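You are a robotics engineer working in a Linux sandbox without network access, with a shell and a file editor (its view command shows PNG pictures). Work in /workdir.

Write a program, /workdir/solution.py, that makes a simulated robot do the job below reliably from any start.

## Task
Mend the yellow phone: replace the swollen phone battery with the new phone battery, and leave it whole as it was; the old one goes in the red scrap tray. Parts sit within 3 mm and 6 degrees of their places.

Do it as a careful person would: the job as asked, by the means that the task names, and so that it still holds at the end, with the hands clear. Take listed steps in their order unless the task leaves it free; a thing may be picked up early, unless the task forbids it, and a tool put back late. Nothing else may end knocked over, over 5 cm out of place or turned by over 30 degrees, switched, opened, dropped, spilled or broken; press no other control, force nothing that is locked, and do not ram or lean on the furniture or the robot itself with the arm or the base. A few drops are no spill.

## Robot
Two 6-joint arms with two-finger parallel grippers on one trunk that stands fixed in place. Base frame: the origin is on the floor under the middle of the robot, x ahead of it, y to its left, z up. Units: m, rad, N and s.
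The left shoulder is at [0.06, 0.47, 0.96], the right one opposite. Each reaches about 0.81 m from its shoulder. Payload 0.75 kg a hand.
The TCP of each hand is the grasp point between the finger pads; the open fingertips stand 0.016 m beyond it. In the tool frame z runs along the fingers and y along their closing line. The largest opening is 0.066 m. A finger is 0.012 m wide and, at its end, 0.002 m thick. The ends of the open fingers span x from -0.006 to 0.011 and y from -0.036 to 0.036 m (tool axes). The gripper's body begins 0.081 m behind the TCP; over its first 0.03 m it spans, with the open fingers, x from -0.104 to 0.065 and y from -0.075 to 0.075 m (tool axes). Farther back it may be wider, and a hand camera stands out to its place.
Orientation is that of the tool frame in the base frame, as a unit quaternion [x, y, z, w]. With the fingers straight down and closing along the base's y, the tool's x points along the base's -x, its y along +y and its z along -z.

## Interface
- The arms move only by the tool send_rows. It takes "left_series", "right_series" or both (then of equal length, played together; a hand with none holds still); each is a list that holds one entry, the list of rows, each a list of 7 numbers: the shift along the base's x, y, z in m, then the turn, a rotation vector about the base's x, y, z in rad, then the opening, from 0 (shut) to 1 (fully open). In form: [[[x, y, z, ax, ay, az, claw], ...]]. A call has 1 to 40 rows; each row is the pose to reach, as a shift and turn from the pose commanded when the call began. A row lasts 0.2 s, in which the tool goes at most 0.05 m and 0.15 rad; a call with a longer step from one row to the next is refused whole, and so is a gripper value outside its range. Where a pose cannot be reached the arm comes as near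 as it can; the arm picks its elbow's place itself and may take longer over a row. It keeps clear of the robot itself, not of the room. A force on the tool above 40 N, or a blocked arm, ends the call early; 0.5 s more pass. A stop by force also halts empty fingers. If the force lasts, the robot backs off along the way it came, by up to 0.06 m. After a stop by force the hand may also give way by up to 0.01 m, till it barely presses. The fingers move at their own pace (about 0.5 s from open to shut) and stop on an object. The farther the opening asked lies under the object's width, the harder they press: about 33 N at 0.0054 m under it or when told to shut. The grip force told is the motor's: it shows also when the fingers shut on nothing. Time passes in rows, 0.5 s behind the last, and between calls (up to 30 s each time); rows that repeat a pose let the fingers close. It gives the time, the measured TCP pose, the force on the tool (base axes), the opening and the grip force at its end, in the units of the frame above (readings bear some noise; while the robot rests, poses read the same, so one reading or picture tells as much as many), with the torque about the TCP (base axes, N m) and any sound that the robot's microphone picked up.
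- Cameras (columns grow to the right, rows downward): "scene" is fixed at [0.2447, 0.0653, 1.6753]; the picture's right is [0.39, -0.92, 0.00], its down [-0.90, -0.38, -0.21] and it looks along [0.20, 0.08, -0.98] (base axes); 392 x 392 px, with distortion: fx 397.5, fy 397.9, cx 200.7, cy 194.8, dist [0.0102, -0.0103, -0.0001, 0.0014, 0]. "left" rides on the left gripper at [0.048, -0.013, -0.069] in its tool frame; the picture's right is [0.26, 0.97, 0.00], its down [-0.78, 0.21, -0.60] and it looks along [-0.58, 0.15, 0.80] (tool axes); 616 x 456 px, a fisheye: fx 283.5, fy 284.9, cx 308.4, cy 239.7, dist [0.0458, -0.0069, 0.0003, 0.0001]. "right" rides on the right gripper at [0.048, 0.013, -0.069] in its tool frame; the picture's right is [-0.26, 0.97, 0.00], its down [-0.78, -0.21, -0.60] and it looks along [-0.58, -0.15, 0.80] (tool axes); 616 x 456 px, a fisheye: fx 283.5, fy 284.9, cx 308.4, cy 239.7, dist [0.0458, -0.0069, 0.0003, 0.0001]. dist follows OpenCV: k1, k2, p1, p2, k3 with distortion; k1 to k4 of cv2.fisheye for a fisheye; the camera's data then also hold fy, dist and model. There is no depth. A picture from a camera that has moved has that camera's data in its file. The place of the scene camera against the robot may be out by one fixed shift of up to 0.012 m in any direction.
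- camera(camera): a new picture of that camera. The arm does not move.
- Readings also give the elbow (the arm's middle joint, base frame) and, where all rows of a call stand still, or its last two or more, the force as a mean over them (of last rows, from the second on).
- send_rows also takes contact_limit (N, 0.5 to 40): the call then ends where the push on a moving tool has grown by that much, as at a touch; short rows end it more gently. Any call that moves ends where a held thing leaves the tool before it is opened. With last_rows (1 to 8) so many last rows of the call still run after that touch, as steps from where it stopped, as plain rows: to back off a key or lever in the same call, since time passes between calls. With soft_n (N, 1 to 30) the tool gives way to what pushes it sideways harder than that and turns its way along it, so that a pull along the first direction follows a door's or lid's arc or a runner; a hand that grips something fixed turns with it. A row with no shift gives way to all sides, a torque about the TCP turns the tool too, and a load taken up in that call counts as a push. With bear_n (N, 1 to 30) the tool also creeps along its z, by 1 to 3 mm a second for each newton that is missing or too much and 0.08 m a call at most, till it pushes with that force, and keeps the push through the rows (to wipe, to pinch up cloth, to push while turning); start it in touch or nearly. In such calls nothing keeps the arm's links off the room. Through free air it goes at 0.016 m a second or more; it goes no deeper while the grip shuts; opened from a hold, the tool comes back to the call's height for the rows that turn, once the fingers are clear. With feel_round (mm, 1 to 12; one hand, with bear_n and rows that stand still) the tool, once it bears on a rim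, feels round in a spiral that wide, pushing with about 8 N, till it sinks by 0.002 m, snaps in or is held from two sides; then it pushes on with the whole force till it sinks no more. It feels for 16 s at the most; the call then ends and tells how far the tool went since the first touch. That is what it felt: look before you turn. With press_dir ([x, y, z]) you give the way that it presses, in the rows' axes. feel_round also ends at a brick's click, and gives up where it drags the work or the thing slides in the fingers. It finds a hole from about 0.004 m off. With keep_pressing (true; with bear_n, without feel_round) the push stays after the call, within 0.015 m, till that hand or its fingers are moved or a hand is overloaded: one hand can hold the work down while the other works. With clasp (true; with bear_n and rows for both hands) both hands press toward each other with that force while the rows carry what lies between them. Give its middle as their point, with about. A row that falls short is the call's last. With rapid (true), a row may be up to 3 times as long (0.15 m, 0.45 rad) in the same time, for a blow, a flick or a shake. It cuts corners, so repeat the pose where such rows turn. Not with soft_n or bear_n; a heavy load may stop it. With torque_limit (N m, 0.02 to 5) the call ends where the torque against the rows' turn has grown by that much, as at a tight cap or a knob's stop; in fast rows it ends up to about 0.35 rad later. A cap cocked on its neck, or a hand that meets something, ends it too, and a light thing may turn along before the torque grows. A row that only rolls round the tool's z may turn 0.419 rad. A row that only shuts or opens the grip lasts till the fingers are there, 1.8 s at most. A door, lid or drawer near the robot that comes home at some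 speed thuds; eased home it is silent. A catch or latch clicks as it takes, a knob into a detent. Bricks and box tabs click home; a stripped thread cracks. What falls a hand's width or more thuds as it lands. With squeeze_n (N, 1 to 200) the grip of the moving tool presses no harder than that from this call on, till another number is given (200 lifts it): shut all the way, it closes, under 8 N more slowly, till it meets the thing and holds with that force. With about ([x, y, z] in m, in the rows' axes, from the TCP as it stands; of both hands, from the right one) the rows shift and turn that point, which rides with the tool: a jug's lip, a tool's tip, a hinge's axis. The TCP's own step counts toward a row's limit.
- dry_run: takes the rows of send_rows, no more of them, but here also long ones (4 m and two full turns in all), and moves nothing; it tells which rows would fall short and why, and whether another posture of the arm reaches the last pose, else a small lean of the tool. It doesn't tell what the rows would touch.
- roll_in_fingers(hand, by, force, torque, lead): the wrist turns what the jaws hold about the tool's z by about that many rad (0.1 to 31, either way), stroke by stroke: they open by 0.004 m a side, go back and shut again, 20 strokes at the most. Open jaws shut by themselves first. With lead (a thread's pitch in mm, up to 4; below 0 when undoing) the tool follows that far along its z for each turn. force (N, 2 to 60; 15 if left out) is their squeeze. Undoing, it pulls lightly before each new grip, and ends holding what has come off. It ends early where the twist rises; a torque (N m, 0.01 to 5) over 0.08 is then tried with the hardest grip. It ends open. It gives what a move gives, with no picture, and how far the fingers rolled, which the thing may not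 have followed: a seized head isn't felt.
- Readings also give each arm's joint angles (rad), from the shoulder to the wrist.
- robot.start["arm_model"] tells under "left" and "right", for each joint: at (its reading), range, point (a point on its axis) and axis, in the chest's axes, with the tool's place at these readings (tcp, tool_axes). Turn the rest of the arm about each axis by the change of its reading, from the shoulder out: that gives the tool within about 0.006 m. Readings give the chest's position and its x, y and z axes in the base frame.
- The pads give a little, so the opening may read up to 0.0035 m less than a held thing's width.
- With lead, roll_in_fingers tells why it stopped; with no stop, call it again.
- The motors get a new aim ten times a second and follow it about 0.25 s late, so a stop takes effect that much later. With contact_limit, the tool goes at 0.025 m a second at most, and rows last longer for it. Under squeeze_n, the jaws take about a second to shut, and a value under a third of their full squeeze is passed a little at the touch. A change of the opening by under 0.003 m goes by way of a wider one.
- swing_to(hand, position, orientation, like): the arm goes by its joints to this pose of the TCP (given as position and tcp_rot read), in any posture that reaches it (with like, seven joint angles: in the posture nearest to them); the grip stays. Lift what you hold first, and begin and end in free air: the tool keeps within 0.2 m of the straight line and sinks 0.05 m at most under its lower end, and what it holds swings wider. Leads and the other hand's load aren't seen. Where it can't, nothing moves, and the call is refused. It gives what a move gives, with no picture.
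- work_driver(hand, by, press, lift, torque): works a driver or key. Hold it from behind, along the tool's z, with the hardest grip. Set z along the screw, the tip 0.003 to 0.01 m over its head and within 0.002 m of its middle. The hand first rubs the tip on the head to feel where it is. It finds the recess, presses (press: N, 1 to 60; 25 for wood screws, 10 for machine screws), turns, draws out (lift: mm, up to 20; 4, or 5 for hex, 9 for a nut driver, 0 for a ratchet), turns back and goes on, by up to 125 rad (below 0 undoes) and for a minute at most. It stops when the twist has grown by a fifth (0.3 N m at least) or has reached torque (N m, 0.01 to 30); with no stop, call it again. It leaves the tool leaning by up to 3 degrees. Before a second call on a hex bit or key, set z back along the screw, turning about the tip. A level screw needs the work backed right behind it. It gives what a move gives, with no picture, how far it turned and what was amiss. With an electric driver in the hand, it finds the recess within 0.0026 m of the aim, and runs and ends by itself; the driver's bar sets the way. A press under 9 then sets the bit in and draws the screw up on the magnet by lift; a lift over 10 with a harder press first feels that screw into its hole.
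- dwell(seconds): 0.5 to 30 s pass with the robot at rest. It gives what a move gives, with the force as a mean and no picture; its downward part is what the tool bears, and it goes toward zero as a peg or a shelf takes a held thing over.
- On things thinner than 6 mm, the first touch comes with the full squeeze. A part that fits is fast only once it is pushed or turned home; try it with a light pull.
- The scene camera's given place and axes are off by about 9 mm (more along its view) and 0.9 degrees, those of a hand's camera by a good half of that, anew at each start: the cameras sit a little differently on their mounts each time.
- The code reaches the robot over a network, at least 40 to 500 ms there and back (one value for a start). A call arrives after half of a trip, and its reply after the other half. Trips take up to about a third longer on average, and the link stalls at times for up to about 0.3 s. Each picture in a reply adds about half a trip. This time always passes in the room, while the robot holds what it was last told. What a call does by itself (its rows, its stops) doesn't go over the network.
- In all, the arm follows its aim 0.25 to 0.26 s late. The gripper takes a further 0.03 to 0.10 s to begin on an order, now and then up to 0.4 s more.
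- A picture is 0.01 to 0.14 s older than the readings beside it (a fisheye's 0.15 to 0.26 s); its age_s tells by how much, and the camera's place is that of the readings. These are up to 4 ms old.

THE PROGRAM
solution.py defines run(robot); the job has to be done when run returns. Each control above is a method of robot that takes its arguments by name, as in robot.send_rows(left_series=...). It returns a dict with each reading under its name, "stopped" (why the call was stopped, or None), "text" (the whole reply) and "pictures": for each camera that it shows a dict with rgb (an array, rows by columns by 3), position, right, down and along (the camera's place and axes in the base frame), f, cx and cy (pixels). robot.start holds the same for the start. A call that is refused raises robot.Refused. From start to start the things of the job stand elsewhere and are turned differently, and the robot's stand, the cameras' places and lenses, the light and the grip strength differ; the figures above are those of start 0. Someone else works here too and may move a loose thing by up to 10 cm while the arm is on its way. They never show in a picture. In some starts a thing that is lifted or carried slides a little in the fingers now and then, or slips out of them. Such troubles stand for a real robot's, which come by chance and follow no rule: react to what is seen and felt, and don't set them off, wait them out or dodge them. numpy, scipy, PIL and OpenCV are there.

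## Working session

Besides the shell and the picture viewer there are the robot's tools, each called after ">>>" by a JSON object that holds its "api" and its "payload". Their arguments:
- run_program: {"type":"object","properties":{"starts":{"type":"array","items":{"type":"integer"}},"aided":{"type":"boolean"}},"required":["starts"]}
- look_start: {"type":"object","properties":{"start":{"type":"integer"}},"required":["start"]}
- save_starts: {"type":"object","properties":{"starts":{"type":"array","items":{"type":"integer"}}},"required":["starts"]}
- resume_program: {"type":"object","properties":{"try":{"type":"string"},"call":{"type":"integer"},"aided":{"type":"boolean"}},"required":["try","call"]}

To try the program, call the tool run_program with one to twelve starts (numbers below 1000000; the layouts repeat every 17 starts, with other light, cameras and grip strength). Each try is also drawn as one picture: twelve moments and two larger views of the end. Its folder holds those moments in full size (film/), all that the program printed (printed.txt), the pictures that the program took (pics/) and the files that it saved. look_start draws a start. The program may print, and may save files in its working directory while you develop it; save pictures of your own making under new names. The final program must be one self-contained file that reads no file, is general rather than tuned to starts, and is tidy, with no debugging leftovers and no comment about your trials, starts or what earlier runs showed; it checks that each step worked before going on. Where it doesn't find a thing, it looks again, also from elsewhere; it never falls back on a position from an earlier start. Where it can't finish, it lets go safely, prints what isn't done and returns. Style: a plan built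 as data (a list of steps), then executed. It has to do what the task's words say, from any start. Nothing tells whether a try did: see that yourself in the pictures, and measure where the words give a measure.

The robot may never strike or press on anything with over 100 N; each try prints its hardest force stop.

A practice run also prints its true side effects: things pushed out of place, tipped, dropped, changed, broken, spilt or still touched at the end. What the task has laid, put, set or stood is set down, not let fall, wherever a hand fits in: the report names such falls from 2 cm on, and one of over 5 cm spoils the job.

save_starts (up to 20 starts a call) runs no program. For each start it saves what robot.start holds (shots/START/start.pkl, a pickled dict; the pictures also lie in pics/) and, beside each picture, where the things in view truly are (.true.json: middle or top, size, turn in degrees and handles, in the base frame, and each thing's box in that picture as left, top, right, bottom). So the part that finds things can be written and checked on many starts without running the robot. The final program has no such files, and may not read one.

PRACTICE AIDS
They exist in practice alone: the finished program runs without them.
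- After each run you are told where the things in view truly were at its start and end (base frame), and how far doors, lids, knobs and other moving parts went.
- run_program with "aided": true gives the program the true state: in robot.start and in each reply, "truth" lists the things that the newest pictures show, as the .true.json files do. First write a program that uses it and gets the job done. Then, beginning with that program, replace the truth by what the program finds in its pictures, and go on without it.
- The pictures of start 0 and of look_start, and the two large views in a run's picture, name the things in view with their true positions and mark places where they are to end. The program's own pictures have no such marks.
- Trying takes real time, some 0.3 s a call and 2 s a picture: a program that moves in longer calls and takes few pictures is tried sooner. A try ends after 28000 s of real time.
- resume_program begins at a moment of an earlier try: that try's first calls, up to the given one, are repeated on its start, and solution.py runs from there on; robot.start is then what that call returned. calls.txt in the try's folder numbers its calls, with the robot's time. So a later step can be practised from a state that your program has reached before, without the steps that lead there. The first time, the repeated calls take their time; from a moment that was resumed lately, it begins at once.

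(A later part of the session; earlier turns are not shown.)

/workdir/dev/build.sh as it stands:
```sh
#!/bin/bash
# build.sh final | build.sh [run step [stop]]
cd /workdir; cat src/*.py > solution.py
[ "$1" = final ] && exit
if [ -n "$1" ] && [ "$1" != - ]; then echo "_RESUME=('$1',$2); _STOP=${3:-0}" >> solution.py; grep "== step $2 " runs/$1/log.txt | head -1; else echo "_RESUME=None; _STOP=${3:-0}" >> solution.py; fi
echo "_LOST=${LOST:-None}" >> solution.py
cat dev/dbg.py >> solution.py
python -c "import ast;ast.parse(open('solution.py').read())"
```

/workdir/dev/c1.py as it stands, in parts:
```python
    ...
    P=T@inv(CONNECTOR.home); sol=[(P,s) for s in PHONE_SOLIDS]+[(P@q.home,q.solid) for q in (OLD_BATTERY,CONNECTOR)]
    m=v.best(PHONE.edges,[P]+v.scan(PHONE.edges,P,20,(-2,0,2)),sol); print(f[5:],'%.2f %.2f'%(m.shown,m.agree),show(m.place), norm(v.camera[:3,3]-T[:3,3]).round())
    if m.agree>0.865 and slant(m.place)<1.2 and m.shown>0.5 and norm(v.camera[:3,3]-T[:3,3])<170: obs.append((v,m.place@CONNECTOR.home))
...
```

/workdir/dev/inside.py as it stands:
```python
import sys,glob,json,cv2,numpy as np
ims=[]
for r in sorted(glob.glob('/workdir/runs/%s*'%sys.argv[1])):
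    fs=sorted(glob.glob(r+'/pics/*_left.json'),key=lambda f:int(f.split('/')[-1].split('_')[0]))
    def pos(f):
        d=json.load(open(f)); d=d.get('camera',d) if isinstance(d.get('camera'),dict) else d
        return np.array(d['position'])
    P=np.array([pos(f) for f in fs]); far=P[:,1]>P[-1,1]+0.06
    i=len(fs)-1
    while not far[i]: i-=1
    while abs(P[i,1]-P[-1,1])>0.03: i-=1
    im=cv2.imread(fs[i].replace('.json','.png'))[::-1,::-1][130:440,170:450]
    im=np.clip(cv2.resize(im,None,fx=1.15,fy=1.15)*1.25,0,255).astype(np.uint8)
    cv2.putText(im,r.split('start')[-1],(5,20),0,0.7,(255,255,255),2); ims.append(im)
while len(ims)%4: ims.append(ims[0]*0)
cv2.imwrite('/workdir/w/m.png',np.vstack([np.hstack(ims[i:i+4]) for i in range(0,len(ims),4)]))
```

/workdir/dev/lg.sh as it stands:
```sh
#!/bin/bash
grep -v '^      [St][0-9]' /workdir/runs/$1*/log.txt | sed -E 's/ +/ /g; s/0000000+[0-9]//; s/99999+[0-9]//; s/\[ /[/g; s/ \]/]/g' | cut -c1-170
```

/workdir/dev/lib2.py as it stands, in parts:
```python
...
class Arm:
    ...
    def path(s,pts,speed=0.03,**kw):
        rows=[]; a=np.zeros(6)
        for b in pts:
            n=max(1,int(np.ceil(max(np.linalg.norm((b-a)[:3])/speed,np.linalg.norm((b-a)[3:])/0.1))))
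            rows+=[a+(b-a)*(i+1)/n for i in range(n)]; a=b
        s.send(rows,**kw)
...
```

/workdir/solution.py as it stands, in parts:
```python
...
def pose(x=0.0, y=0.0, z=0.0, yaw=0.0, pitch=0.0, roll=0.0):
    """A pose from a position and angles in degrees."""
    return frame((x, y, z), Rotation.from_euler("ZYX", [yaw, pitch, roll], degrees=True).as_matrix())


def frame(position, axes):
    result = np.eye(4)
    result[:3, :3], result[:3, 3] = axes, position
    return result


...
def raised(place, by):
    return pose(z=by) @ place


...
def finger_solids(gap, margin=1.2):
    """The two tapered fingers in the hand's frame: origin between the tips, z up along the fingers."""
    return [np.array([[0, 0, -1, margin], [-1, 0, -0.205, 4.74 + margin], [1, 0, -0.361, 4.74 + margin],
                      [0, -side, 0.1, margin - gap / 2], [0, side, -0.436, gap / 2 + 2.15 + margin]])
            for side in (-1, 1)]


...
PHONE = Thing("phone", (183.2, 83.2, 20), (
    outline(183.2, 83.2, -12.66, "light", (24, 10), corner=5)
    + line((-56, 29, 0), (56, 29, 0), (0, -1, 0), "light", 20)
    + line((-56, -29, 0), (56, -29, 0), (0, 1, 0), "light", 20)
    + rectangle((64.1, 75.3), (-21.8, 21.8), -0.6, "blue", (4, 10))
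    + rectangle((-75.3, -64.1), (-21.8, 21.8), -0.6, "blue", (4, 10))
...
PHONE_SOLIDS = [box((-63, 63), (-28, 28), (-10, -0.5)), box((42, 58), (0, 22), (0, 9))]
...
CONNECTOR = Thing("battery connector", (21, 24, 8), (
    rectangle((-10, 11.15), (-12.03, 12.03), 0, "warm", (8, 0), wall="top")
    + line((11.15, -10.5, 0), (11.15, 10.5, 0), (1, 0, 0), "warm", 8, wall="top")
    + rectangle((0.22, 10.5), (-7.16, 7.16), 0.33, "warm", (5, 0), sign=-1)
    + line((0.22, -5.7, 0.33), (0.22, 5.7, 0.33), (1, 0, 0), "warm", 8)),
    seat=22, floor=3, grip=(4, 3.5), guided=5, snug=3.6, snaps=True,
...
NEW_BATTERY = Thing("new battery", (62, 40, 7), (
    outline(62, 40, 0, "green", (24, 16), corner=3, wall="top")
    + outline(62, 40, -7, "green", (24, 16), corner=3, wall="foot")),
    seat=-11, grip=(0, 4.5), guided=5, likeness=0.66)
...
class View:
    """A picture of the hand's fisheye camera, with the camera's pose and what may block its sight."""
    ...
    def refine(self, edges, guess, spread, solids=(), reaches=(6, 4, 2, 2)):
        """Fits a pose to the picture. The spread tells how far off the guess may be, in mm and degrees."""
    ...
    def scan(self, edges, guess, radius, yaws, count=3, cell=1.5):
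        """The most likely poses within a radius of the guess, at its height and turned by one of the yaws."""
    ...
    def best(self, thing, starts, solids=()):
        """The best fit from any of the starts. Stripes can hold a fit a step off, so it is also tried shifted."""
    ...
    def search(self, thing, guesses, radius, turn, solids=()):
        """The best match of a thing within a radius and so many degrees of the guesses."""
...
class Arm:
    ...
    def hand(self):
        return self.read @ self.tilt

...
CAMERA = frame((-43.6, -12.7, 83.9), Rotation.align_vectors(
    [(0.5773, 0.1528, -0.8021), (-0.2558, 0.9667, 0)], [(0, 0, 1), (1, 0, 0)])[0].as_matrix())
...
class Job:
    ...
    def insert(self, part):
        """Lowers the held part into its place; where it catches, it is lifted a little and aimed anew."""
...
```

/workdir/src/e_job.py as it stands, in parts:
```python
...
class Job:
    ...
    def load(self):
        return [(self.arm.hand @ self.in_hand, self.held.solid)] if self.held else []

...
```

>>> {"api": "run_program", "payload": {"starts": [1000,1001,1002,1003,1004,1005,1006,1007,1008,1009,1010,1016]}}

```text
start 1000: the program ran to its end; ended at 551 s after 347 calls; force stops 0; side effects: none; picture: runs/036_start1000/film.png
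truly, at the start (base frame, m): new phone battery middle [0.412, 0.044, 0.778], turned -113.0 degrees; phone back cover middle [0.495, 0.138, 0.787], turned -90.0 degrees; red scrap tray top [0.546, 0.012, 0.764], turned -87.0 degrees; battery rest middle [0.412, 0.044, 0.767], turned -113.0 degrees; red scrap tray middle [0.546, 0.012, 0.774], turned -87.0 degrees; microfibre cloth middle [0.447, 0.432, 0.761], its own corners [[0.548, 0.352, 0.761], [0.529, 0.528, 0.761], [0.352, 0.51, 0.761], [0.371, 0.334, 0.761]], 100% lying open
truly, at the end (base frame, m): phone back cover middle [0.495, 0.138, 0.787], turned -90.0 degrees; swollen phone battery middle [0.539, 0.006, 0.767], turned -109.0 degrees; red scrap tray top [0.546, 0.011, 0.764], turned -86.0 degrees; battery rest middle [0.412, 0.044, 0.767], turned -113.0 degrees; red scrap tray middle [0.546, 0.011, 0.774], turned -86.0 degrees; phone repair leaflet middle [0.759, 0.173, 0.893], turned -93.0 degrees; microfibre cloth middle [0.447, 0.432, 0.761], its own corners [[0.548, 0.352, 0.761], [0.529, 0.528, 0.761], [0.352, 0.51, 0.761], [0.371, 0.334, 0.761]], 100% lying open
snap on the back cover: the back cover is not where it should be
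The battery is replaced and the phone is closed.

start 1001: the program ran to its end; ended at 595 s after 335 calls; force stops 0; side effects: none; picture: runs/036_start1001/film.png
truly, at the start (base frame, m): new phone battery middle [0.347, 0.071, 0.778], turned -72.0 degrees; phone back cover middle [0.495, 0.138, 0.787], turned -90.0 degrees; red scrap tray top [0.541, 0.027, 0.764], turned -92.0 degrees; battery rest middle [0.347, 0.071, 0.767], turned -72.0 degrees; red scrap tray middle [0.541, 0.027, 0.774], turned -92.0 degrees; microfibre cloth middle [0.447, 0.432, 0.761], its own corners [[0.548, 0.352, 0.761], [0.529, 0.528, 0.761], [0.352, 0.51, 0.761], [0.371, 0.334, 0.761]], 100% lying open; phone repair leaflet middle [0.731, 0.165, 0.893], turned -94.0 degrees
truly, at the end (base frame, m): phone back cover middle [0.495, 0.138, 0.787], turned -90.0 degrees; swollen phone battery middle [0.532, 0.02, 0.767], turned -114.0 degrees; red scrap tray top [0.541, 0.027, 0.764], turned -92.0 degrees; red scrap tray middle [0.541, 0.027, 0.774], turned -92.0 degrees; battery rest middle [0.347, 0.071, 0.767], turned -72.0 degrees; phone repair leaflet middle [0.731, 0.165, 0.893], turned -94.0 degrees; microfibre cloth middle [0.447, 0.432, 0.761], its own corners [[0.548, 0.352, 0.761], [0.529, 0.528, 0.761], [0.352, 0.51, 0.761], [0.371, 0.334, 0.761]], 100% lying open
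The battery is replaced and the phone is closed.

start 1002: the program ran to its end; ended at 561 s after 384 calls; force stops 0; side effects: none; picture: runs/036_start1002/film.png
truly, at the start (base frame, m): new phone battery middle [0.404, 0.029, 0.778], turned -93.0 degrees; phone back cover middle [0.495, 0.138, 0.787], turned -90.0 degrees; red scrap tray top [0.54, 0.033, 0.764], turned -107.0 degrees; battery rest middle [0.404, 0.029, 0.767], turned -93.0 degrees; microfibre cloth middle [0.447, 0.432, 0.761], its own corners [[0.548, 0.352, 0.761], [0.529, 0.528, 0.761], [0.352, 0.51, 0.761], [0.371, 0.334, 0.761]], 100% lying open; red scrap tray middle [0.54, 0.033, 0.774], turned -107.0 degrees; phone repair leaflet middle [0.755, 0.181, 0.893], turned -93.0 degrees
truly, at the end (base frame, m): phone back cover middle [0.495, 0.138, 0.787], turned -90.0 degrees; swollen phone battery middle [0.532, 0.032, 0.767], turned -128.0 degrees; red scrap tray top [0.54, 0.033, 0.764], turned -107.0 degrees; red scrap tray middle [0.54, 0.033, 0.774], turned -107.0 degrees; battery rest middle [0.404, 0.029, 0.767], turned -93.0 degrees; phone repair leaflet middle [0.755, 0.181, 0.893], turned -93.0 degrees; microfibre cloth middle [0.447, 0.432, 0.761], its own corners [[0.548, 0.352, 0.761], [0.529, 0.528, 0.761], [0.352, 0.51, 0.761], [0.371, 0.334, 0.761]], 100% lying open
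The battery is replaced and the phone is closed.

start 1003: the program ran to its end; ended at 523 s after 357 calls; force stops 0; side effects: none; picture: runs/036_start1003/film.png
truly, at the start (base frame, m): new phone battery middle [0.376, 0.052, 0.778], turned -84.0 degrees; phone back cover middle [0.495, 0.188, 0.787], turned -90.0 degrees; red scrap tray top [0.544, 0.072, 0.764], turned -80.0 degrees; battery rest middle [0.376, 0.052, 0.767], turned -84.0 degrees; red scrap tray middle [0.544, 0.072, 0.774], turned -80.0 degrees; microfibre cloth middle [0.447, 0.482, 0.761], its own corners [[0.548, 0.402, 0.761], [0.529, 0.578, 0.761], [0.352, 0.56, 0.761], [0.371, 0.384, 0.761]], 100% lying open; phone repair leaflet middle [0.724, 0.233, 0.893], turned -90.0 degrees
truly, at the end (base frame, m): phone back cover middle [0.495, 0.188, 0.787], turned -90.0 degrees; swollen phone battery middle [0.538, 0.066, 0.767], turned -102.0 degrees; red scrap tray top [0.544, 0.072, 0.764], turned -80.0 degrees; red scrap tray middle [0.544, 0.072, 0.774], turned -80.0 degrees; phone repair leaflet middle [0.724, 0.233, 0.893], turned -90.0 degrees; battery rest middle [0.376, 0.052, 0.767], turned -84.0 degrees; microfibre cloth middle [0.447, 0.482, 0.761], its own corners [[0.548, 0.402, 0.761], [0.529, 0.578, 0.761], [0.352, 0.56, 0.761], [0.371, 0.384, 0.761]], 100% lying open
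The battery is replaced and the phone is closed.

start 1004: the program ran to its end; ended at 542 s after 341 calls; force stops 0; side effects: none; picture: runs/036_start1004/film.png
truly, at the start (base frame, m): new phone battery middle [0.403, 0.015, 0.778], turned -116.0 degrees; phone back cover middle [0.495, 0.138, 0.787], turned -90.0 degrees; red scrap tray top [0.545, 0.008, 0.764], turned -90.0 degrees; battery rest middle [0.403, 0.015, 0.767], turned -116.0 degrees; red scrap tray middle [0.545, 0.008, 0.774], turned -90.0 degrees; microfibre cloth middle [0.447, 0.432, 0.761], its own corners [[0.548, 0.352, 0.761], [0.529, 0.528, 0.761], [0.352, 0.51, 0.761], [0.371, 0.334, 0.761]], 100% lying open; phone repair leaflet middle [0.736, 0.227, 0.893], turned -96.0 degrees
truly, at the end (base frame, m): phone back cover middle [0.495, 0.138, 0.787], turned -90.0 degrees; swollen phone battery middle [0.539, 0.003, 0.767], turned -112.0 degrees; red scrap tray top [0.545, 0.008, 0.764], turned -90.0 degrees; red scrap tray middle [0.545, 0.008, 0.774], turned -90.0 degrees; battery rest middle [0.403, 0.015, 0.767], turned -116.0 degrees; phone repair leaflet middle [0.736, 0.227, 0.893], turned -96.0 degrees; microfibre cloth middle [0.447, 0.432, 0.761], its own corners [[0.548, 0.352, 0.761], [0.529, 0.528, 0.761], [0.352, 0.51, 0.761], [0.371, 0.334, 0.761]], 100% lying open
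The battery is replaced and the phone is closed.

start 1005: the program ran to its end; ended at 621 s after 396 calls; force stops 0; side effects: none; picture: runs/036_start1005/film.png
truly, at the start (base frame, m): new phone battery middle [0.377, -0.011, 0.778], turned -87.0 degrees; phone back cover middle [0.495, 0.138, 0.787], turned -90.0 degrees; red scrap tray top [0.541, 0.004, 0.764], turned -93.0 degrees; battery rest middle [0.377, -0.011, 0.767], turned -87.0 degrees; microfibre cloth middle [0.447, 0.432, 0.761], its own corners [[0.548, 0.352, 0.761], [0.529, 0.528, 0.761], [0.352, 0.51, 0.761], [0.371, 0.334, 0.761]], 100% lying open; red scrap tray middle [0.541, 0.004, 0.774], turned -93.0 degrees; phone repair leaflet middle [0.758, 0.216, 0.893], turned -87.0 degrees
truly, at the end (base frame, m): phone back cover middle [0.495, 0.138, 0.787], turned -90.0 degrees; swollen phone battery middle [0.534, 0.001, 0.767], turned -115.0 degrees; red scrap tray top [0.542, 0.005, 0.764], turned -93.0 degrees; red scrap tray middle [0.542, 0.005, 0.774], turned -93.0 degrees; battery rest middle [0.377, -0.011, 0.767], turned -87.0 degrees; phone repair leaflet middle [0.758, 0.216, 0.893], turned -87.0 degrees; microfibre cloth middle [0.447, 0.432, 0.761], its own corners [[0.548, 0.352, 0.761], [0.529, 0.528, 0.761], [0.352, 0.51, 0.761], [0.371, 0.334, 0.761]], 100% lying open
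fit the new battery: the part slipped out of the fingers
The battery is replaced and the phone is closed.

start 1006: the program ran to its end; ended at 559 s after 354 calls; force stops 0; side effects: none; picture: runs/036_start1006/film.png
truly, at the start (base frame, m): new phone battery middle [0.377, 0.029, 0.778], turned -91.0 degrees; phone back cover middle [0.495, 0.138, 0.787], turned -90.0 degrees; red scrap tray top [0.548, 0.031, 0.764], turned -78.0 degrees; battery rest middle [0.377, 0.029, 0.767], turned -91.0 degrees; microfibre cloth middle [0.447, 0.432, 0.761], its own corners [[0.548, 0.352, 0.761], [0.529, 0.528, 0.761], [0.352, 0.51, 0.761], [0.371, 0.334, 0.761]], 100% lying open; red scrap tray middle [0.548, 0.031, 0.774], turned -78.0 degrees; phone repair leaflet middle [0.739, 0.201, 0.893], turned -88.0 degrees
truly, at the end (base frame, m): phone back cover middle [0.495, 0.138, 0.787], turned -90.0 degrees; swollen phone battery middle [0.546, 0.022, 0.767], turned -100.0 degrees; red scrap tray top [0.548, 0.031, 0.764], turned -78.0 degrees; red scrap tray middle [0.548, 0.031, 0.774], turned -78.0 degrees; battery rest middle [0.377, 0.029, 0.767], turned -91.0 degrees; phone repair leaflet middle [0.739, 0.201, 0.893], turned -88.0 degrees; microfibre cloth middle [0.447, 0.432, 0.761], its own corners [[0.548, 0.352, 0.761], [0.529, 0.528, 0.761], [0.352, 0.51, 0.761], [0.371, 0.334, 0.761]], 100% lying open
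The battery is replaced and the phone is closed.

start 1007: the program ran to its end; ended at 970 s after 633 calls; force stops 0; side effects: none; picture: runs/036_start1007/film.png
truly, at the start (base frame, m): new phone battery middle [0.386, -0.003, 0.778], turned -101.0 degrees; phone back cover middle [0.495, 0.138, 0.787], turned -90.0 degrees; red scrap tray top [0.525, 0.007, 0.764], turned -90.0 degrees; microfibre cloth middle [0.447, 0.432, 0.761], its own corners [[0.547, 0.352, 0.761], [0.528, 0.528, 0.761], [0.352, 0.51, 0.761], [0.371, 0.334, 0.761]], 100% lying open; battery rest middle [0.386, -0.003, 0.767], turned -101.0 degrees; phone repair leaflet middle [0.728, 0.181, 0.893], turned -94.0 degrees; red scrap tray middle [0.525, 0.007, 0.774], turned -90.0 degrees
truly, at the end (base frame, m): phone back cover middle [0.495, 0.138, 0.787], turned -90.0 degrees; swollen phone battery middle [0.517, 0.003, 0.767], turned -113.0 degrees; red scrap tray top [0.525, 0.007, 0.764], turned -90.0 degrees; red scrap tray middle [0.525, 0.007, 0.774], turned -90.0 degrees; phone repair leaflet middle [0.728, 0.181, 0.893], turned -94.0 degrees; battery rest middle [0.386, -0.003, 0.767], turned -101.0 degrees; microfibre cloth middle [0.447, 0.432, 0.761], its own corners [[0.547, 0.352, 0.761], [0.528, 0.528, 0.761], [0.352, 0.51, 0.761], [0.371, 0.334, 0.761]], 100% lying open
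plug in the battery connector: the battery connector does not go in
plug in the battery connector: the battery connector does not go in
plug in the battery connector: the battery connector does not go in
The battery is replaced and the phone is closed.

start 1008: the program ran to its end; ended at 588 s after 355 calls; force stops 0; side effects: none; picture: runs/036_start1008/film.png
truly, at the start (base frame, m): new phone battery middle [0.435, 0.058, 0.778], turned -92.0 degrees; phone back cover middle [0.545, 0.188, 0.787], turned -90.0 degrees; red scrap tray top [0.585, 0.057, 0.764], turned -84.0 degrees; battery rest middle [0.435, 0.058, 0.767], turned -92.0 degrees; microfibre cloth middle [0.497, 0.482, 0.761], its own corners [[0.598, 0.402, 0.761], [0.579, 0.578, 0.761], [0.402, 0.56, 0.761], [0.421, 0.384, 0.761]], 100% lying open; red scrap tray middle [0.585, 0.057, 0.774], turned -84.0 degrees
truly, at the end (base frame, m): phone back cover middle [0.545, 0.188, 0.787], turned -90.0 degrees; swollen phone battery middle [0.578, 0.053, 0.767], turned -107.0 degrees; red scrap tray top [0.585, 0.058, 0.764], turned -85.0 degrees; red scrap tray middle [0.585, 0.058, 0.774], turned -85.0 degrees; battery rest middle [0.436, 0.058, 0.767], turned -92.0 degrees; phone repair leaflet middle [0.776, 0.273, 0.893], turned -89.0 degrees; microfibre cloth middle [0.497, 0.482, 0.761], its own corners [[0.598, 0.402, 0.761], [0.579, 0.578, 0.761], [0.402, 0.56, 0.761], [0.421, 0.384, 0.761]], 100% lying open
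The battery is replaced and the phone is closed.

start 1009: the program ran to its end; ended at 501 s after 335 calls; force stops 0; side effects: none; picture: runs/036_start1009/film.png
truly, at the start (base frame, m): new phone battery middle [0.408, -0.015, 0.778], turned -79.0 degrees; phone back cover middle [0.495, 0.138, 0.787], turned -90.0 degrees; red scrap tray top [0.54, 0.009, 0.764], turned -91.0 degrees; battery rest middle [0.408, -0.015, 0.767], turned -79.0 degrees; red scrap tray middle [0.54, 0.009, 0.774], turned -91.0 degrees; microfibre cloth middle [0.447, 0.432, 0.761], its own corners [[0.548, 0.352, 0.761], [0.529, 0.528, 0.761], [0.352, 0.51, 0.761], [0.371, 0.334, 0.761]], 100% lying open; phone repair leaflet middle [0.753, 0.214, 0.893], turned -94.0 degrees
truly, at the end (base frame, m): phone back cover middle [0.495, 0.138, 0.787], turned -90.0 degrees; swollen phone battery middle [0.533, 0.004, 0.767], turned -114.0 degrees; red scrap tray top [0.541, 0.009, 0.764], turned -91.0 degrees; red scrap tray middle [0.541, 0.009, 0.774], turned -91.0 degrees; battery rest middle [0.408, -0.015, 0.767], turned -79.0 degrees; phone repair leaflet middle [0.753, 0.214, 0.893], turned -94.0 degrees; microfibre cloth middle [0.447, 0.432, 0.761], its own corners [[0.548, 0.352, 0.761], [0.529, 0.528, 0.761], [0.352, 0.51, 0.761], [0.371, 0.334, 0.761]], 100% lying open
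The battery is replaced and the phone is closed.

start 1010: the program ran to its end; ended at 582 s after 385 calls; force stops 0; side effects: none; picture: runs/036_start1010/film.png
truly, at the start (base frame, m): new phone battery middle [0.402, 0.023, 0.778], turned -96.0 degrees; phone back cover middle [0.495, 0.138, 0.787], turned -90.0 degrees; red scrap tray top [0.534, 0.015, 0.764], turned -97.0 degrees; battery rest middle [0.402, 0.023, 0.767], turned -96.0 degrees; red scrap tray middle [0.534, 0.015, 0.774], turned -97.0 degrees; microfibre cloth middle [0.447, 0.432, 0.761], its own corners [[0.548, 0.352, 0.761], [0.529, 0.528, 0.761], [0.352, 0.51, 0.761], [0.371, 0.334, 0.761]], 100% lying open
truly, at the end (base frame, m): phone back cover middle [0.495, 0.138, 0.787], turned -90.0 degrees; swollen phone battery middle [0.526, 0.01, 0.767], turned -119.0 degrees; red scrap tray top [0.533, 0.014, 0.764], turned -97.0 degrees; red scrap tray middle [0.533, 0.014, 0.774], turned -97.0 degrees; battery rest middle [0.402, 0.023, 0.767], turned -96.0 degrees; phone repair leaflet middle [0.728, 0.162, 0.893], turned -92.0 degrees; microfibre cloth middle [0.447, 0.432, 0.761], its own corners [[0.548, 0.352, 0.761], [0.529, 0.528, 0.761], [0.352, 0.51, 0.761], [0.371, 0.334, 0.761]], 100% lying open
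The battery is replaced and the phone is closed.

start 1016: the program ran to its end; ended at 726 s after 400 calls; force stops 0; side effects: none; picture: runs/036_start1016/film.png
truly, at the start (base frame, m): new phone battery middle [0.366, 0.018, 0.778], turned -128.0 degrees; phone back cover middle [0.495, 0.138, 0.787], turned -90.0 degrees; red scrap tray top [0.563, 0.017, 0.764], turned -76.0 degrees; battery rest middle [0.366, 0.018, 0.767], turned -128.0 degrees; microfibre cloth middle [0.447, 0.432, 0.761], its own corners [[0.548, 0.352, 0.761], [0.529, 0.528, 0.761], [0.352, 0.51, 0.761], [0.371, 0.334, 0.761]], 100% lying open; red scrap tray middle [0.563, 0.017, 0.774], turned -76.0 degrees; phone repair leaflet middle [0.764, 0.172, 0.893], turned -90.0 degrees
truly, at the end (base frame, m): phone back cover middle [0.495, 0.138, 0.787], turned -90.0 degrees; swollen phone battery middle [0.556, 0.012, 0.767], turned -99.0 degrees; red scrap tray top [0.563, 0.018, 0.764], turned -76.0 degrees; red scrap tray middle [0.563, 0.018, 0.774], turned -76.0 degrees; battery rest middle [0.366, 0.018, 0.767], turned -128.0 degrees; phone repair leaflet middle [0.764, 0.172, 0.893], turned -90.0 degrees; microfibre cloth middle [0.447, 0.432, 0.761], its own corners [[0.548, 0.352, 0.761], [0.529, 0.528, 0.761], [0.352, 0.51, 0.761], [0.371, 0.334, 0.761]], 100% lying open
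truly, parts that move: kitchen scale tare button slides from 0 (shut) to 2 (open) mm: -0 at the start, -0 to -0 on the way, -0 at the end
The battery is replaced and the phone is closed.
```

```bash
cd /workdir && cmp solution.py dev/solution_036.py && cmp solution.py runs/036_start1007/solution.py && echo same && python dev/inside.py 036 && python - <<'EOF'
import cv2
im=cv2.imread('/workdir/w/m.png'); cv2.imwrite('/workdir/w/m.png',cv2.resize(im,None,fx=.8,fy=.8,interpolation=cv2.INTER_AREA))
EOF
```

```text
same
```

View /workdir/w/m.png

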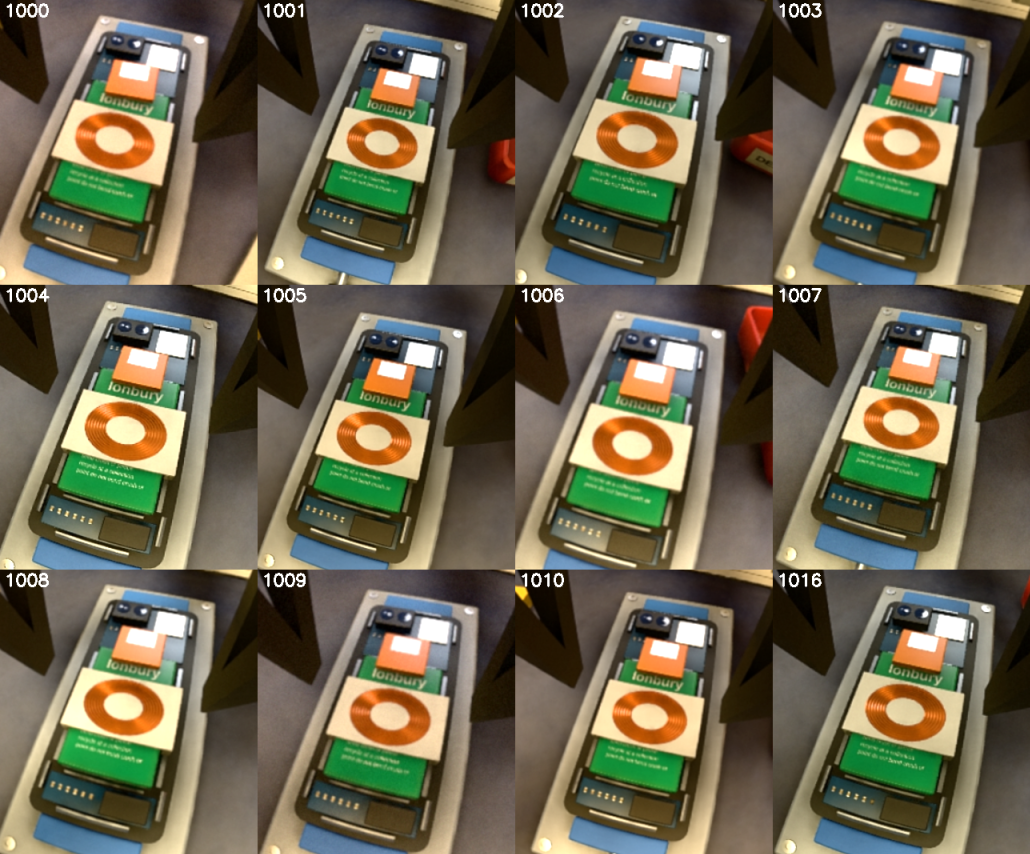

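```bash
cd /workdir && dev/build.sh - 0 9
```

```text
(no output)
```

>>> {"api": "run_program", "payload": {"starts": [1007], "aided": true}}

```text
start 1007: the program ran to its end; ended at 406 s after 247 calls; force stops 0; side effects: none; picture: runs/037_start1007/film.png
truly, at the start (base frame, m): new phone battery middle [0.386, -0.003, 0.778], turned -101.0 degrees; phone back cover middle [0.495, 0.138, 0.787], turned -90.0 degrees; red scrap tray top [0.525, 0.007, 0.764], turned -90.0 degrees; microfibre cloth middle [0.447, 0.432, 0.761], its own corners [[0.547, 0.352, 0.761], [0.528, 0.528, 0.761], [0.352, 0.51, 0.761], [0.371, 0.334, 0.761]], 100% lying open; battery rest middle [0.386, -0.003, 0.767], turned -101.0 degrees; phone repair leaflet middle [0.728, 0.181, 0.893], turned -94.0 degrees; red scrap tray middle [0.525, 0.007, 0.774], turned -90.0 degrees
truly, at the end (base frame, m): new phone battery middle [0.484, 0.138, 0.783], turned -89.0 degrees; charging coil plate middle [0.398, 0.239, 0.764], turned -90.0 degrees; battery connector middle [0.517, 0.138, 0.787], turned -91.0 degrees; phone back cover middle [0.499, 0.286, 0.767], turned -90.0 degrees; swollen phone battery middle [0.519, 0.001, 0.767], turned -113.0 degrees; red scrap tray top [0.525, 0.007, 0.764], turned -90.0 degrees; red scrap tray middle [0.525, 0.007, 0.774], turned -90.0 degrees; phone repair leaflet middle [0.728, 0.181, 0.893], turned -94.0 degrees; battery rest middle [0.386, -0.003, 0.767], turned -101.0 degrees; microfibre cloth middle [0.447, 0.432, 0.761], its own corners [[0.547, 0.352, 0.761], [0.528, 0.528, 0.761], [0.352, 0.51, 0.761], [0.371, 0.334, 0.761]], 100% lying open
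The battery is replaced and the phone is closed.
```

```bash
cd /workdir && dev/build.sh final; dev/lg.sh 037 | sed -n '/step 8/,$p' | grep -E "step|against|lower|SETB|heard|inphone" | cut -c1-110 | head -50; dev/lg.sh 037 | sed -n '/step 8/,$p' | grep -E "held@|phone@" | head -8
```

```text
== step 8 plug in the battery connector (call 198, t=333)
 lower False [0.3 0.4 0.6] [-0.4 -0.1 0.] [0.1 0. 0.5]
 against [-0.3 1. 22.5] [0.9 -0.6 0.1]
 !! 225 None ['heard: snap']
 lower True [0.3 0.1 0.1] [0.5 -0.3 0.1] [-2.3 2. 4.1]
 against [-0.1 -0. 0.3] [-0.5 -0.6 0.8]
 !! 228 None ['heard: pop']
 inphone battery connector [-0.2 0.2 1.7] [-0.9 -0.1 0.6] 1.00/1.00 [([0.517, 0.139, 0.788], -1.0, 0)]
 !! 241 None ['heard: snap']
 lower True [-0.4 0.8 0.5] [0.6 0.5 -0.1] [-7.1 4.3 3.3]
 inphone battery connector [-0.3 -0. 0.7] [-1. -0.2 0.3] 1.00/1.00 [([0.517, 0.138, 0.787], -1.0, 0)]
 held@215 [-3.8 0.1 3.8] [-0.2 -0.5 0.5] 0.76/1.00
 held@217 [-4.2 -0. 4.3] [0.2 -1. 0.8] 0.76/0.97
 phone@217 [498. 141.5 779.3] [-0.8 -0. -0.] 0.44/1.00 tilt [0.1 -1.4 0.4]
 held@226 [-4.1 0. 4.3] [-0.2 -1.1 1.] 0.76/1.00
 phone@226 [498.5 141.6 779.] [-0.7 0. -0.] 0.43/0.97 tilt [0.2 -1.5 0.4]
 phone@232 [497.8 141.5 779.2] [-0.8 -0. -0.] 0.55/1.00 tilt [0.3 -1.3 0.4]
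 phone@247 [498. 141.5 779.2] [-0.8 0. -0.] 0.54/1.00 tilt [0.3 -1.3 0.4]
```

```bash
cd /workdir && python - <<'EOF'
import glob,json,numpy as np,cv2
r='runs/036_start1007'
fs=sorted(glob.glob(r+'/pics/*_left.json'),key=lambda f:int(f.split('/')[-1].split('_')[0]))[1:]
calls=[l.split() for l in open(r+'/calls.txt') if 'camera' in l]
P=[(np.array(json.load(open(f))['position'])*1000) for f in fs]
idx=[i for i,c in enumerate(calls) if 195<int(c[0])<540]
print(' '.join('%s:%d,%d,%d'%(calls[i][0],*P[i]) for i in idx[:22]))
sel=[idx[k] for k in (5,7,9,20,34,len(idx)-9)]
ims=[]
for i in sel:
    im=cv2.imread(fs[i].replace('.json','.png'))[::-1,::-1][180:340,230:400]
    im=np.clip(cv2.resize(im,None,fx=2,fy=2,interpolation=cv2.INTER_CUBIC)*1.2,0,255).astype(np.uint8); cv2.putText(im,calls[i][0],(5,20),0,0.7,(255,255,255),2); ims.append(im)
cv2.imwrite('w/m.png',np.vstack([np.hstack(ims[:3]),np.hstack(ims[3:])]))
EOF
```

```text
197:447,125,902 203:447,207,868 205:444,210,854 220:443,212,876 222:470,131,889 230:472,129,871 239:473,129,871 252:474,127,871 265:475,127,869 277:475,127,872 285:475,127,872 297:472,130,871 307:473,130,870 312:473,130,887 322:473,129,871 334:474,129,871 343:474,129,871 352:475,128,871 361:474,129,872 370:474,129,872 381:475,128,872 392:472,130,870
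```

View /workdir/w/m.png

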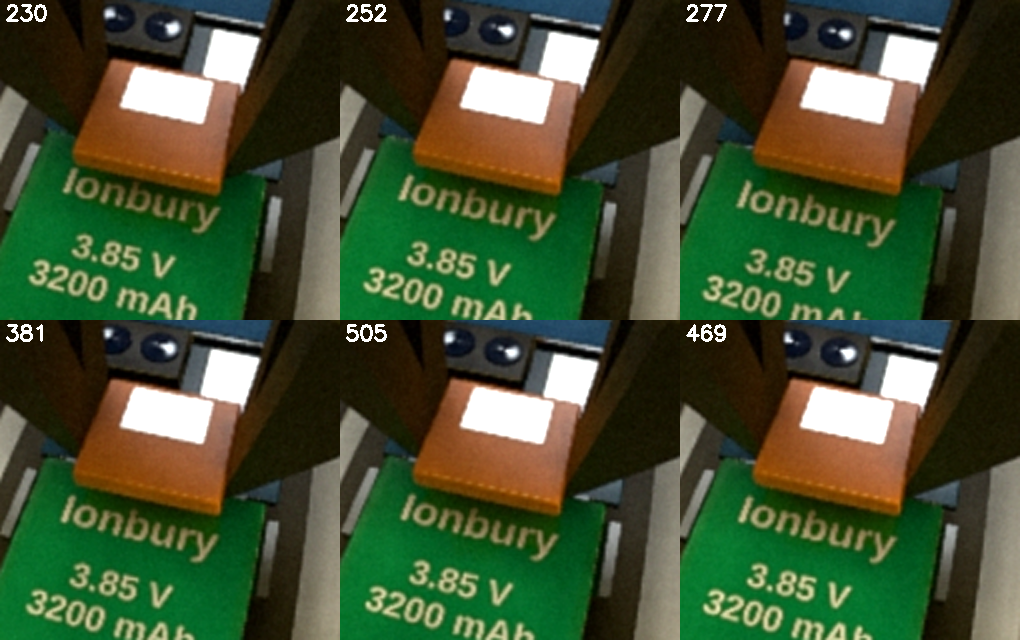

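```bash
cd /workdir && cat > dev/t8.py <<'EOF'
import sys; sys.path.insert(0,'/workdir')
from solution import *
import glob,json
np.set_printoptions(suppress=True)
r='runs/036_start1007'
fs=sorted(glob.glob(r+'/pics/*_left.json'),key=lambda f:int(f.split('/')[-1].split('_')[0]))[1:]
calls=[l.split() for l in open(r+'/calls.txt') if 'camera' in l]
ph=pose(498,141,779); ih=pose(-4,0,4)
for f,c in zip(fs,calls):
    if not 221<int(c[0])<530: continue
    d=json.load(open(f)); d['rgb']=cv2.imread(f.replace('.json','.png'))[...,::-1]
    cam=frame(np.array(d['position'])*1000,Rotation.from_matrix(np.array([d['right'],d['down'],d['along']]).T).as_matrix()); hand=cam@inv(CAMERA)
    v=View(d,cam,[(hand,s) for s in finger_solids(23,3)])
    m=v.best(CONNECTOR,[hand@ih]+v.scan(CONNECTOR.edges,hand@ih,10,[0])); ih=inv(hand)@m.place
    sol=[(m.place,CONNECTOR.solid)]+[(ph,s) for s in PHONE_SOLIDS]+[(ph@NEW_BATTERY.home,NEW_BATTERY.solid)]
    p=v.refine(PHONE.edges,ph,(4,4,4,3,3,3),sol,reaches=(12,8,4,2,2))
    if p.agree<.88: p=v.search(PHONE,[p.place]+[raised(ph,z) for z in(-6,0,6)],20,5,sol)
    ph=p.place; o=inv(ph@CONNECTOR.home)@m.place
    print(c[0],o[:3,3].round(1),Rotation.from_matrix(o[:3,:3]).as_euler('ZYX',degrees=True).round(1),'%.2f %.2f'%(m.agree,p.agree))
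EOF
python dev/t8.py | sed -E 's/ +/ /g'
```

```text
222 [-0.8 0.8 22.5] [-0.1 -0.3 -1.3] 1.00 0.96
230 [-0.2 -0.3 4. ] [-0.4 0.3 -0.6] 1.00 0.97
239 [0.2 0.6 4.3] [-0.2 0.4 -0.1] 1.00 0.97
252 [ 0.9 -1.3 4.4] [-0.2 1. -0. ] 1.00 0.97
265 [ 2.1 -1.2 1.8] [0.1 0.9 0.8] 1.00 0.97
277 [ 2.1 -1.3 4.4] [-0.2 1.2 0.6] 1.00 1.00
285 [0.3 0.1 4.6] [-0.1 1.5 1.4] 1.00 0.97
297 [-0.4 0.7 4.3] [ 0.2 -0.1 -0.7] 1.00 0.97
307 [ 2.5 -0.6 4.2] [-0.4 -0.7 -0.6] 1.00 0.97
312 [ 2.1 0.3 20.5] [-0.3 -0.8 -1.6] 0.96 1.00
322 [ 1.2 -1.4 4.2] [-0.5 0.1 -1.3] 1.00 0.96
334 [ 1.7 -0.4 4.1] [-0.2 0. -1.1] 1.00 0.97
343 [ 1.5 -1. 4.1] [-0.6 0.5 -1.1] 1.00 0.97
352 [ 2.3 -1.1 4.2] [-0.3 0.3 -0.4] 1.00 0.97
361 [ 1. -0. 4.2] [-0.3 1. -0.3] 1.00 0.97
370 [ 0.5 -0.3 4.1] [-0.5 1.2 0. ] 1.00 0.97
381 [ 0.8 -0.9 4.3] [-0.4 1.7 0.3] 1.00 0.97
392 [0.6 1.1 4.2] [-0.5 -0.2 -0.4] 1.00 0.97
397 [-1.3 1.3 19.6] [-0.6 0.5 -0.6] 1.00 0.97
407 [ 2.7 -1. 4. ] [-0.6 -0.5 -0.5] 1.00 0.97
416 [-0.4 0.3 3.8] [-0.2 0.4 0.1] 1.00 0.97
424 [ 2.5 -1.1 4.1] [-0.6 0.2 -0.2] 1.00 0.97
435 [ 0.9 -0.5 4.5] [-0.2 0.7 -0.1] 1.00 0.97
443 [ 1.9 -1. 4.3] [-0.5 0.7 -0.1] 1.00 0.97
453 [ 1.4 -0.5 4.5] [-0.3 0.9 0.1] 1.00 1.00
462 [-0.4 0.3 4.3] [-0.6 -0. -0.4] 1.00 0.97
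469 [ 1.1 -0.8 4.4] [-0.7 0.2 -1.1] 1.00 0.97
475 [ 2.1 -0.3 23. ] [-0.6 -0.3 -1.7] 1.00 1.00
484 [ 0.2 -0.7 4.2] [-1. -0.4 -0.8] 1.00 0.97
496 [ 0.2 -1. 4.3] [-0.7 -0.4 -0.6] 1.00 0.97
505 [ 0. -0.5 4.5] [-0.1 -0.3 -0.1] 1.00 0.97
515 [1.5 0.2 2.3] [-0.3 -0.6 0.2] 1.00 0.97
520 [ 7.4 2.5 30. ] [-0. 2. -0.1] 0.65 1.00
```

```bash
cd /workdir && cmp solution.py dev/solution_036.py && echo "final file unchanged"; grep -nEi "trial|debug|truth|pickle|open\(|start [0-9]|earlier run" solution.py | grep -v "trial \* scale\|misses(trial)"; grep -n "^import\|^from" solution.py | tr '\n' ';'
```

```text
final file unchanged
7:import re;8:from dataclasses import dataclass;10:import cv2;11:import numpy as np;12:from numpy.linalg import inv, norm;13:from scipy.ndimage import map_coordinates;14:from scipy.spatial.transform import Rotation;
```

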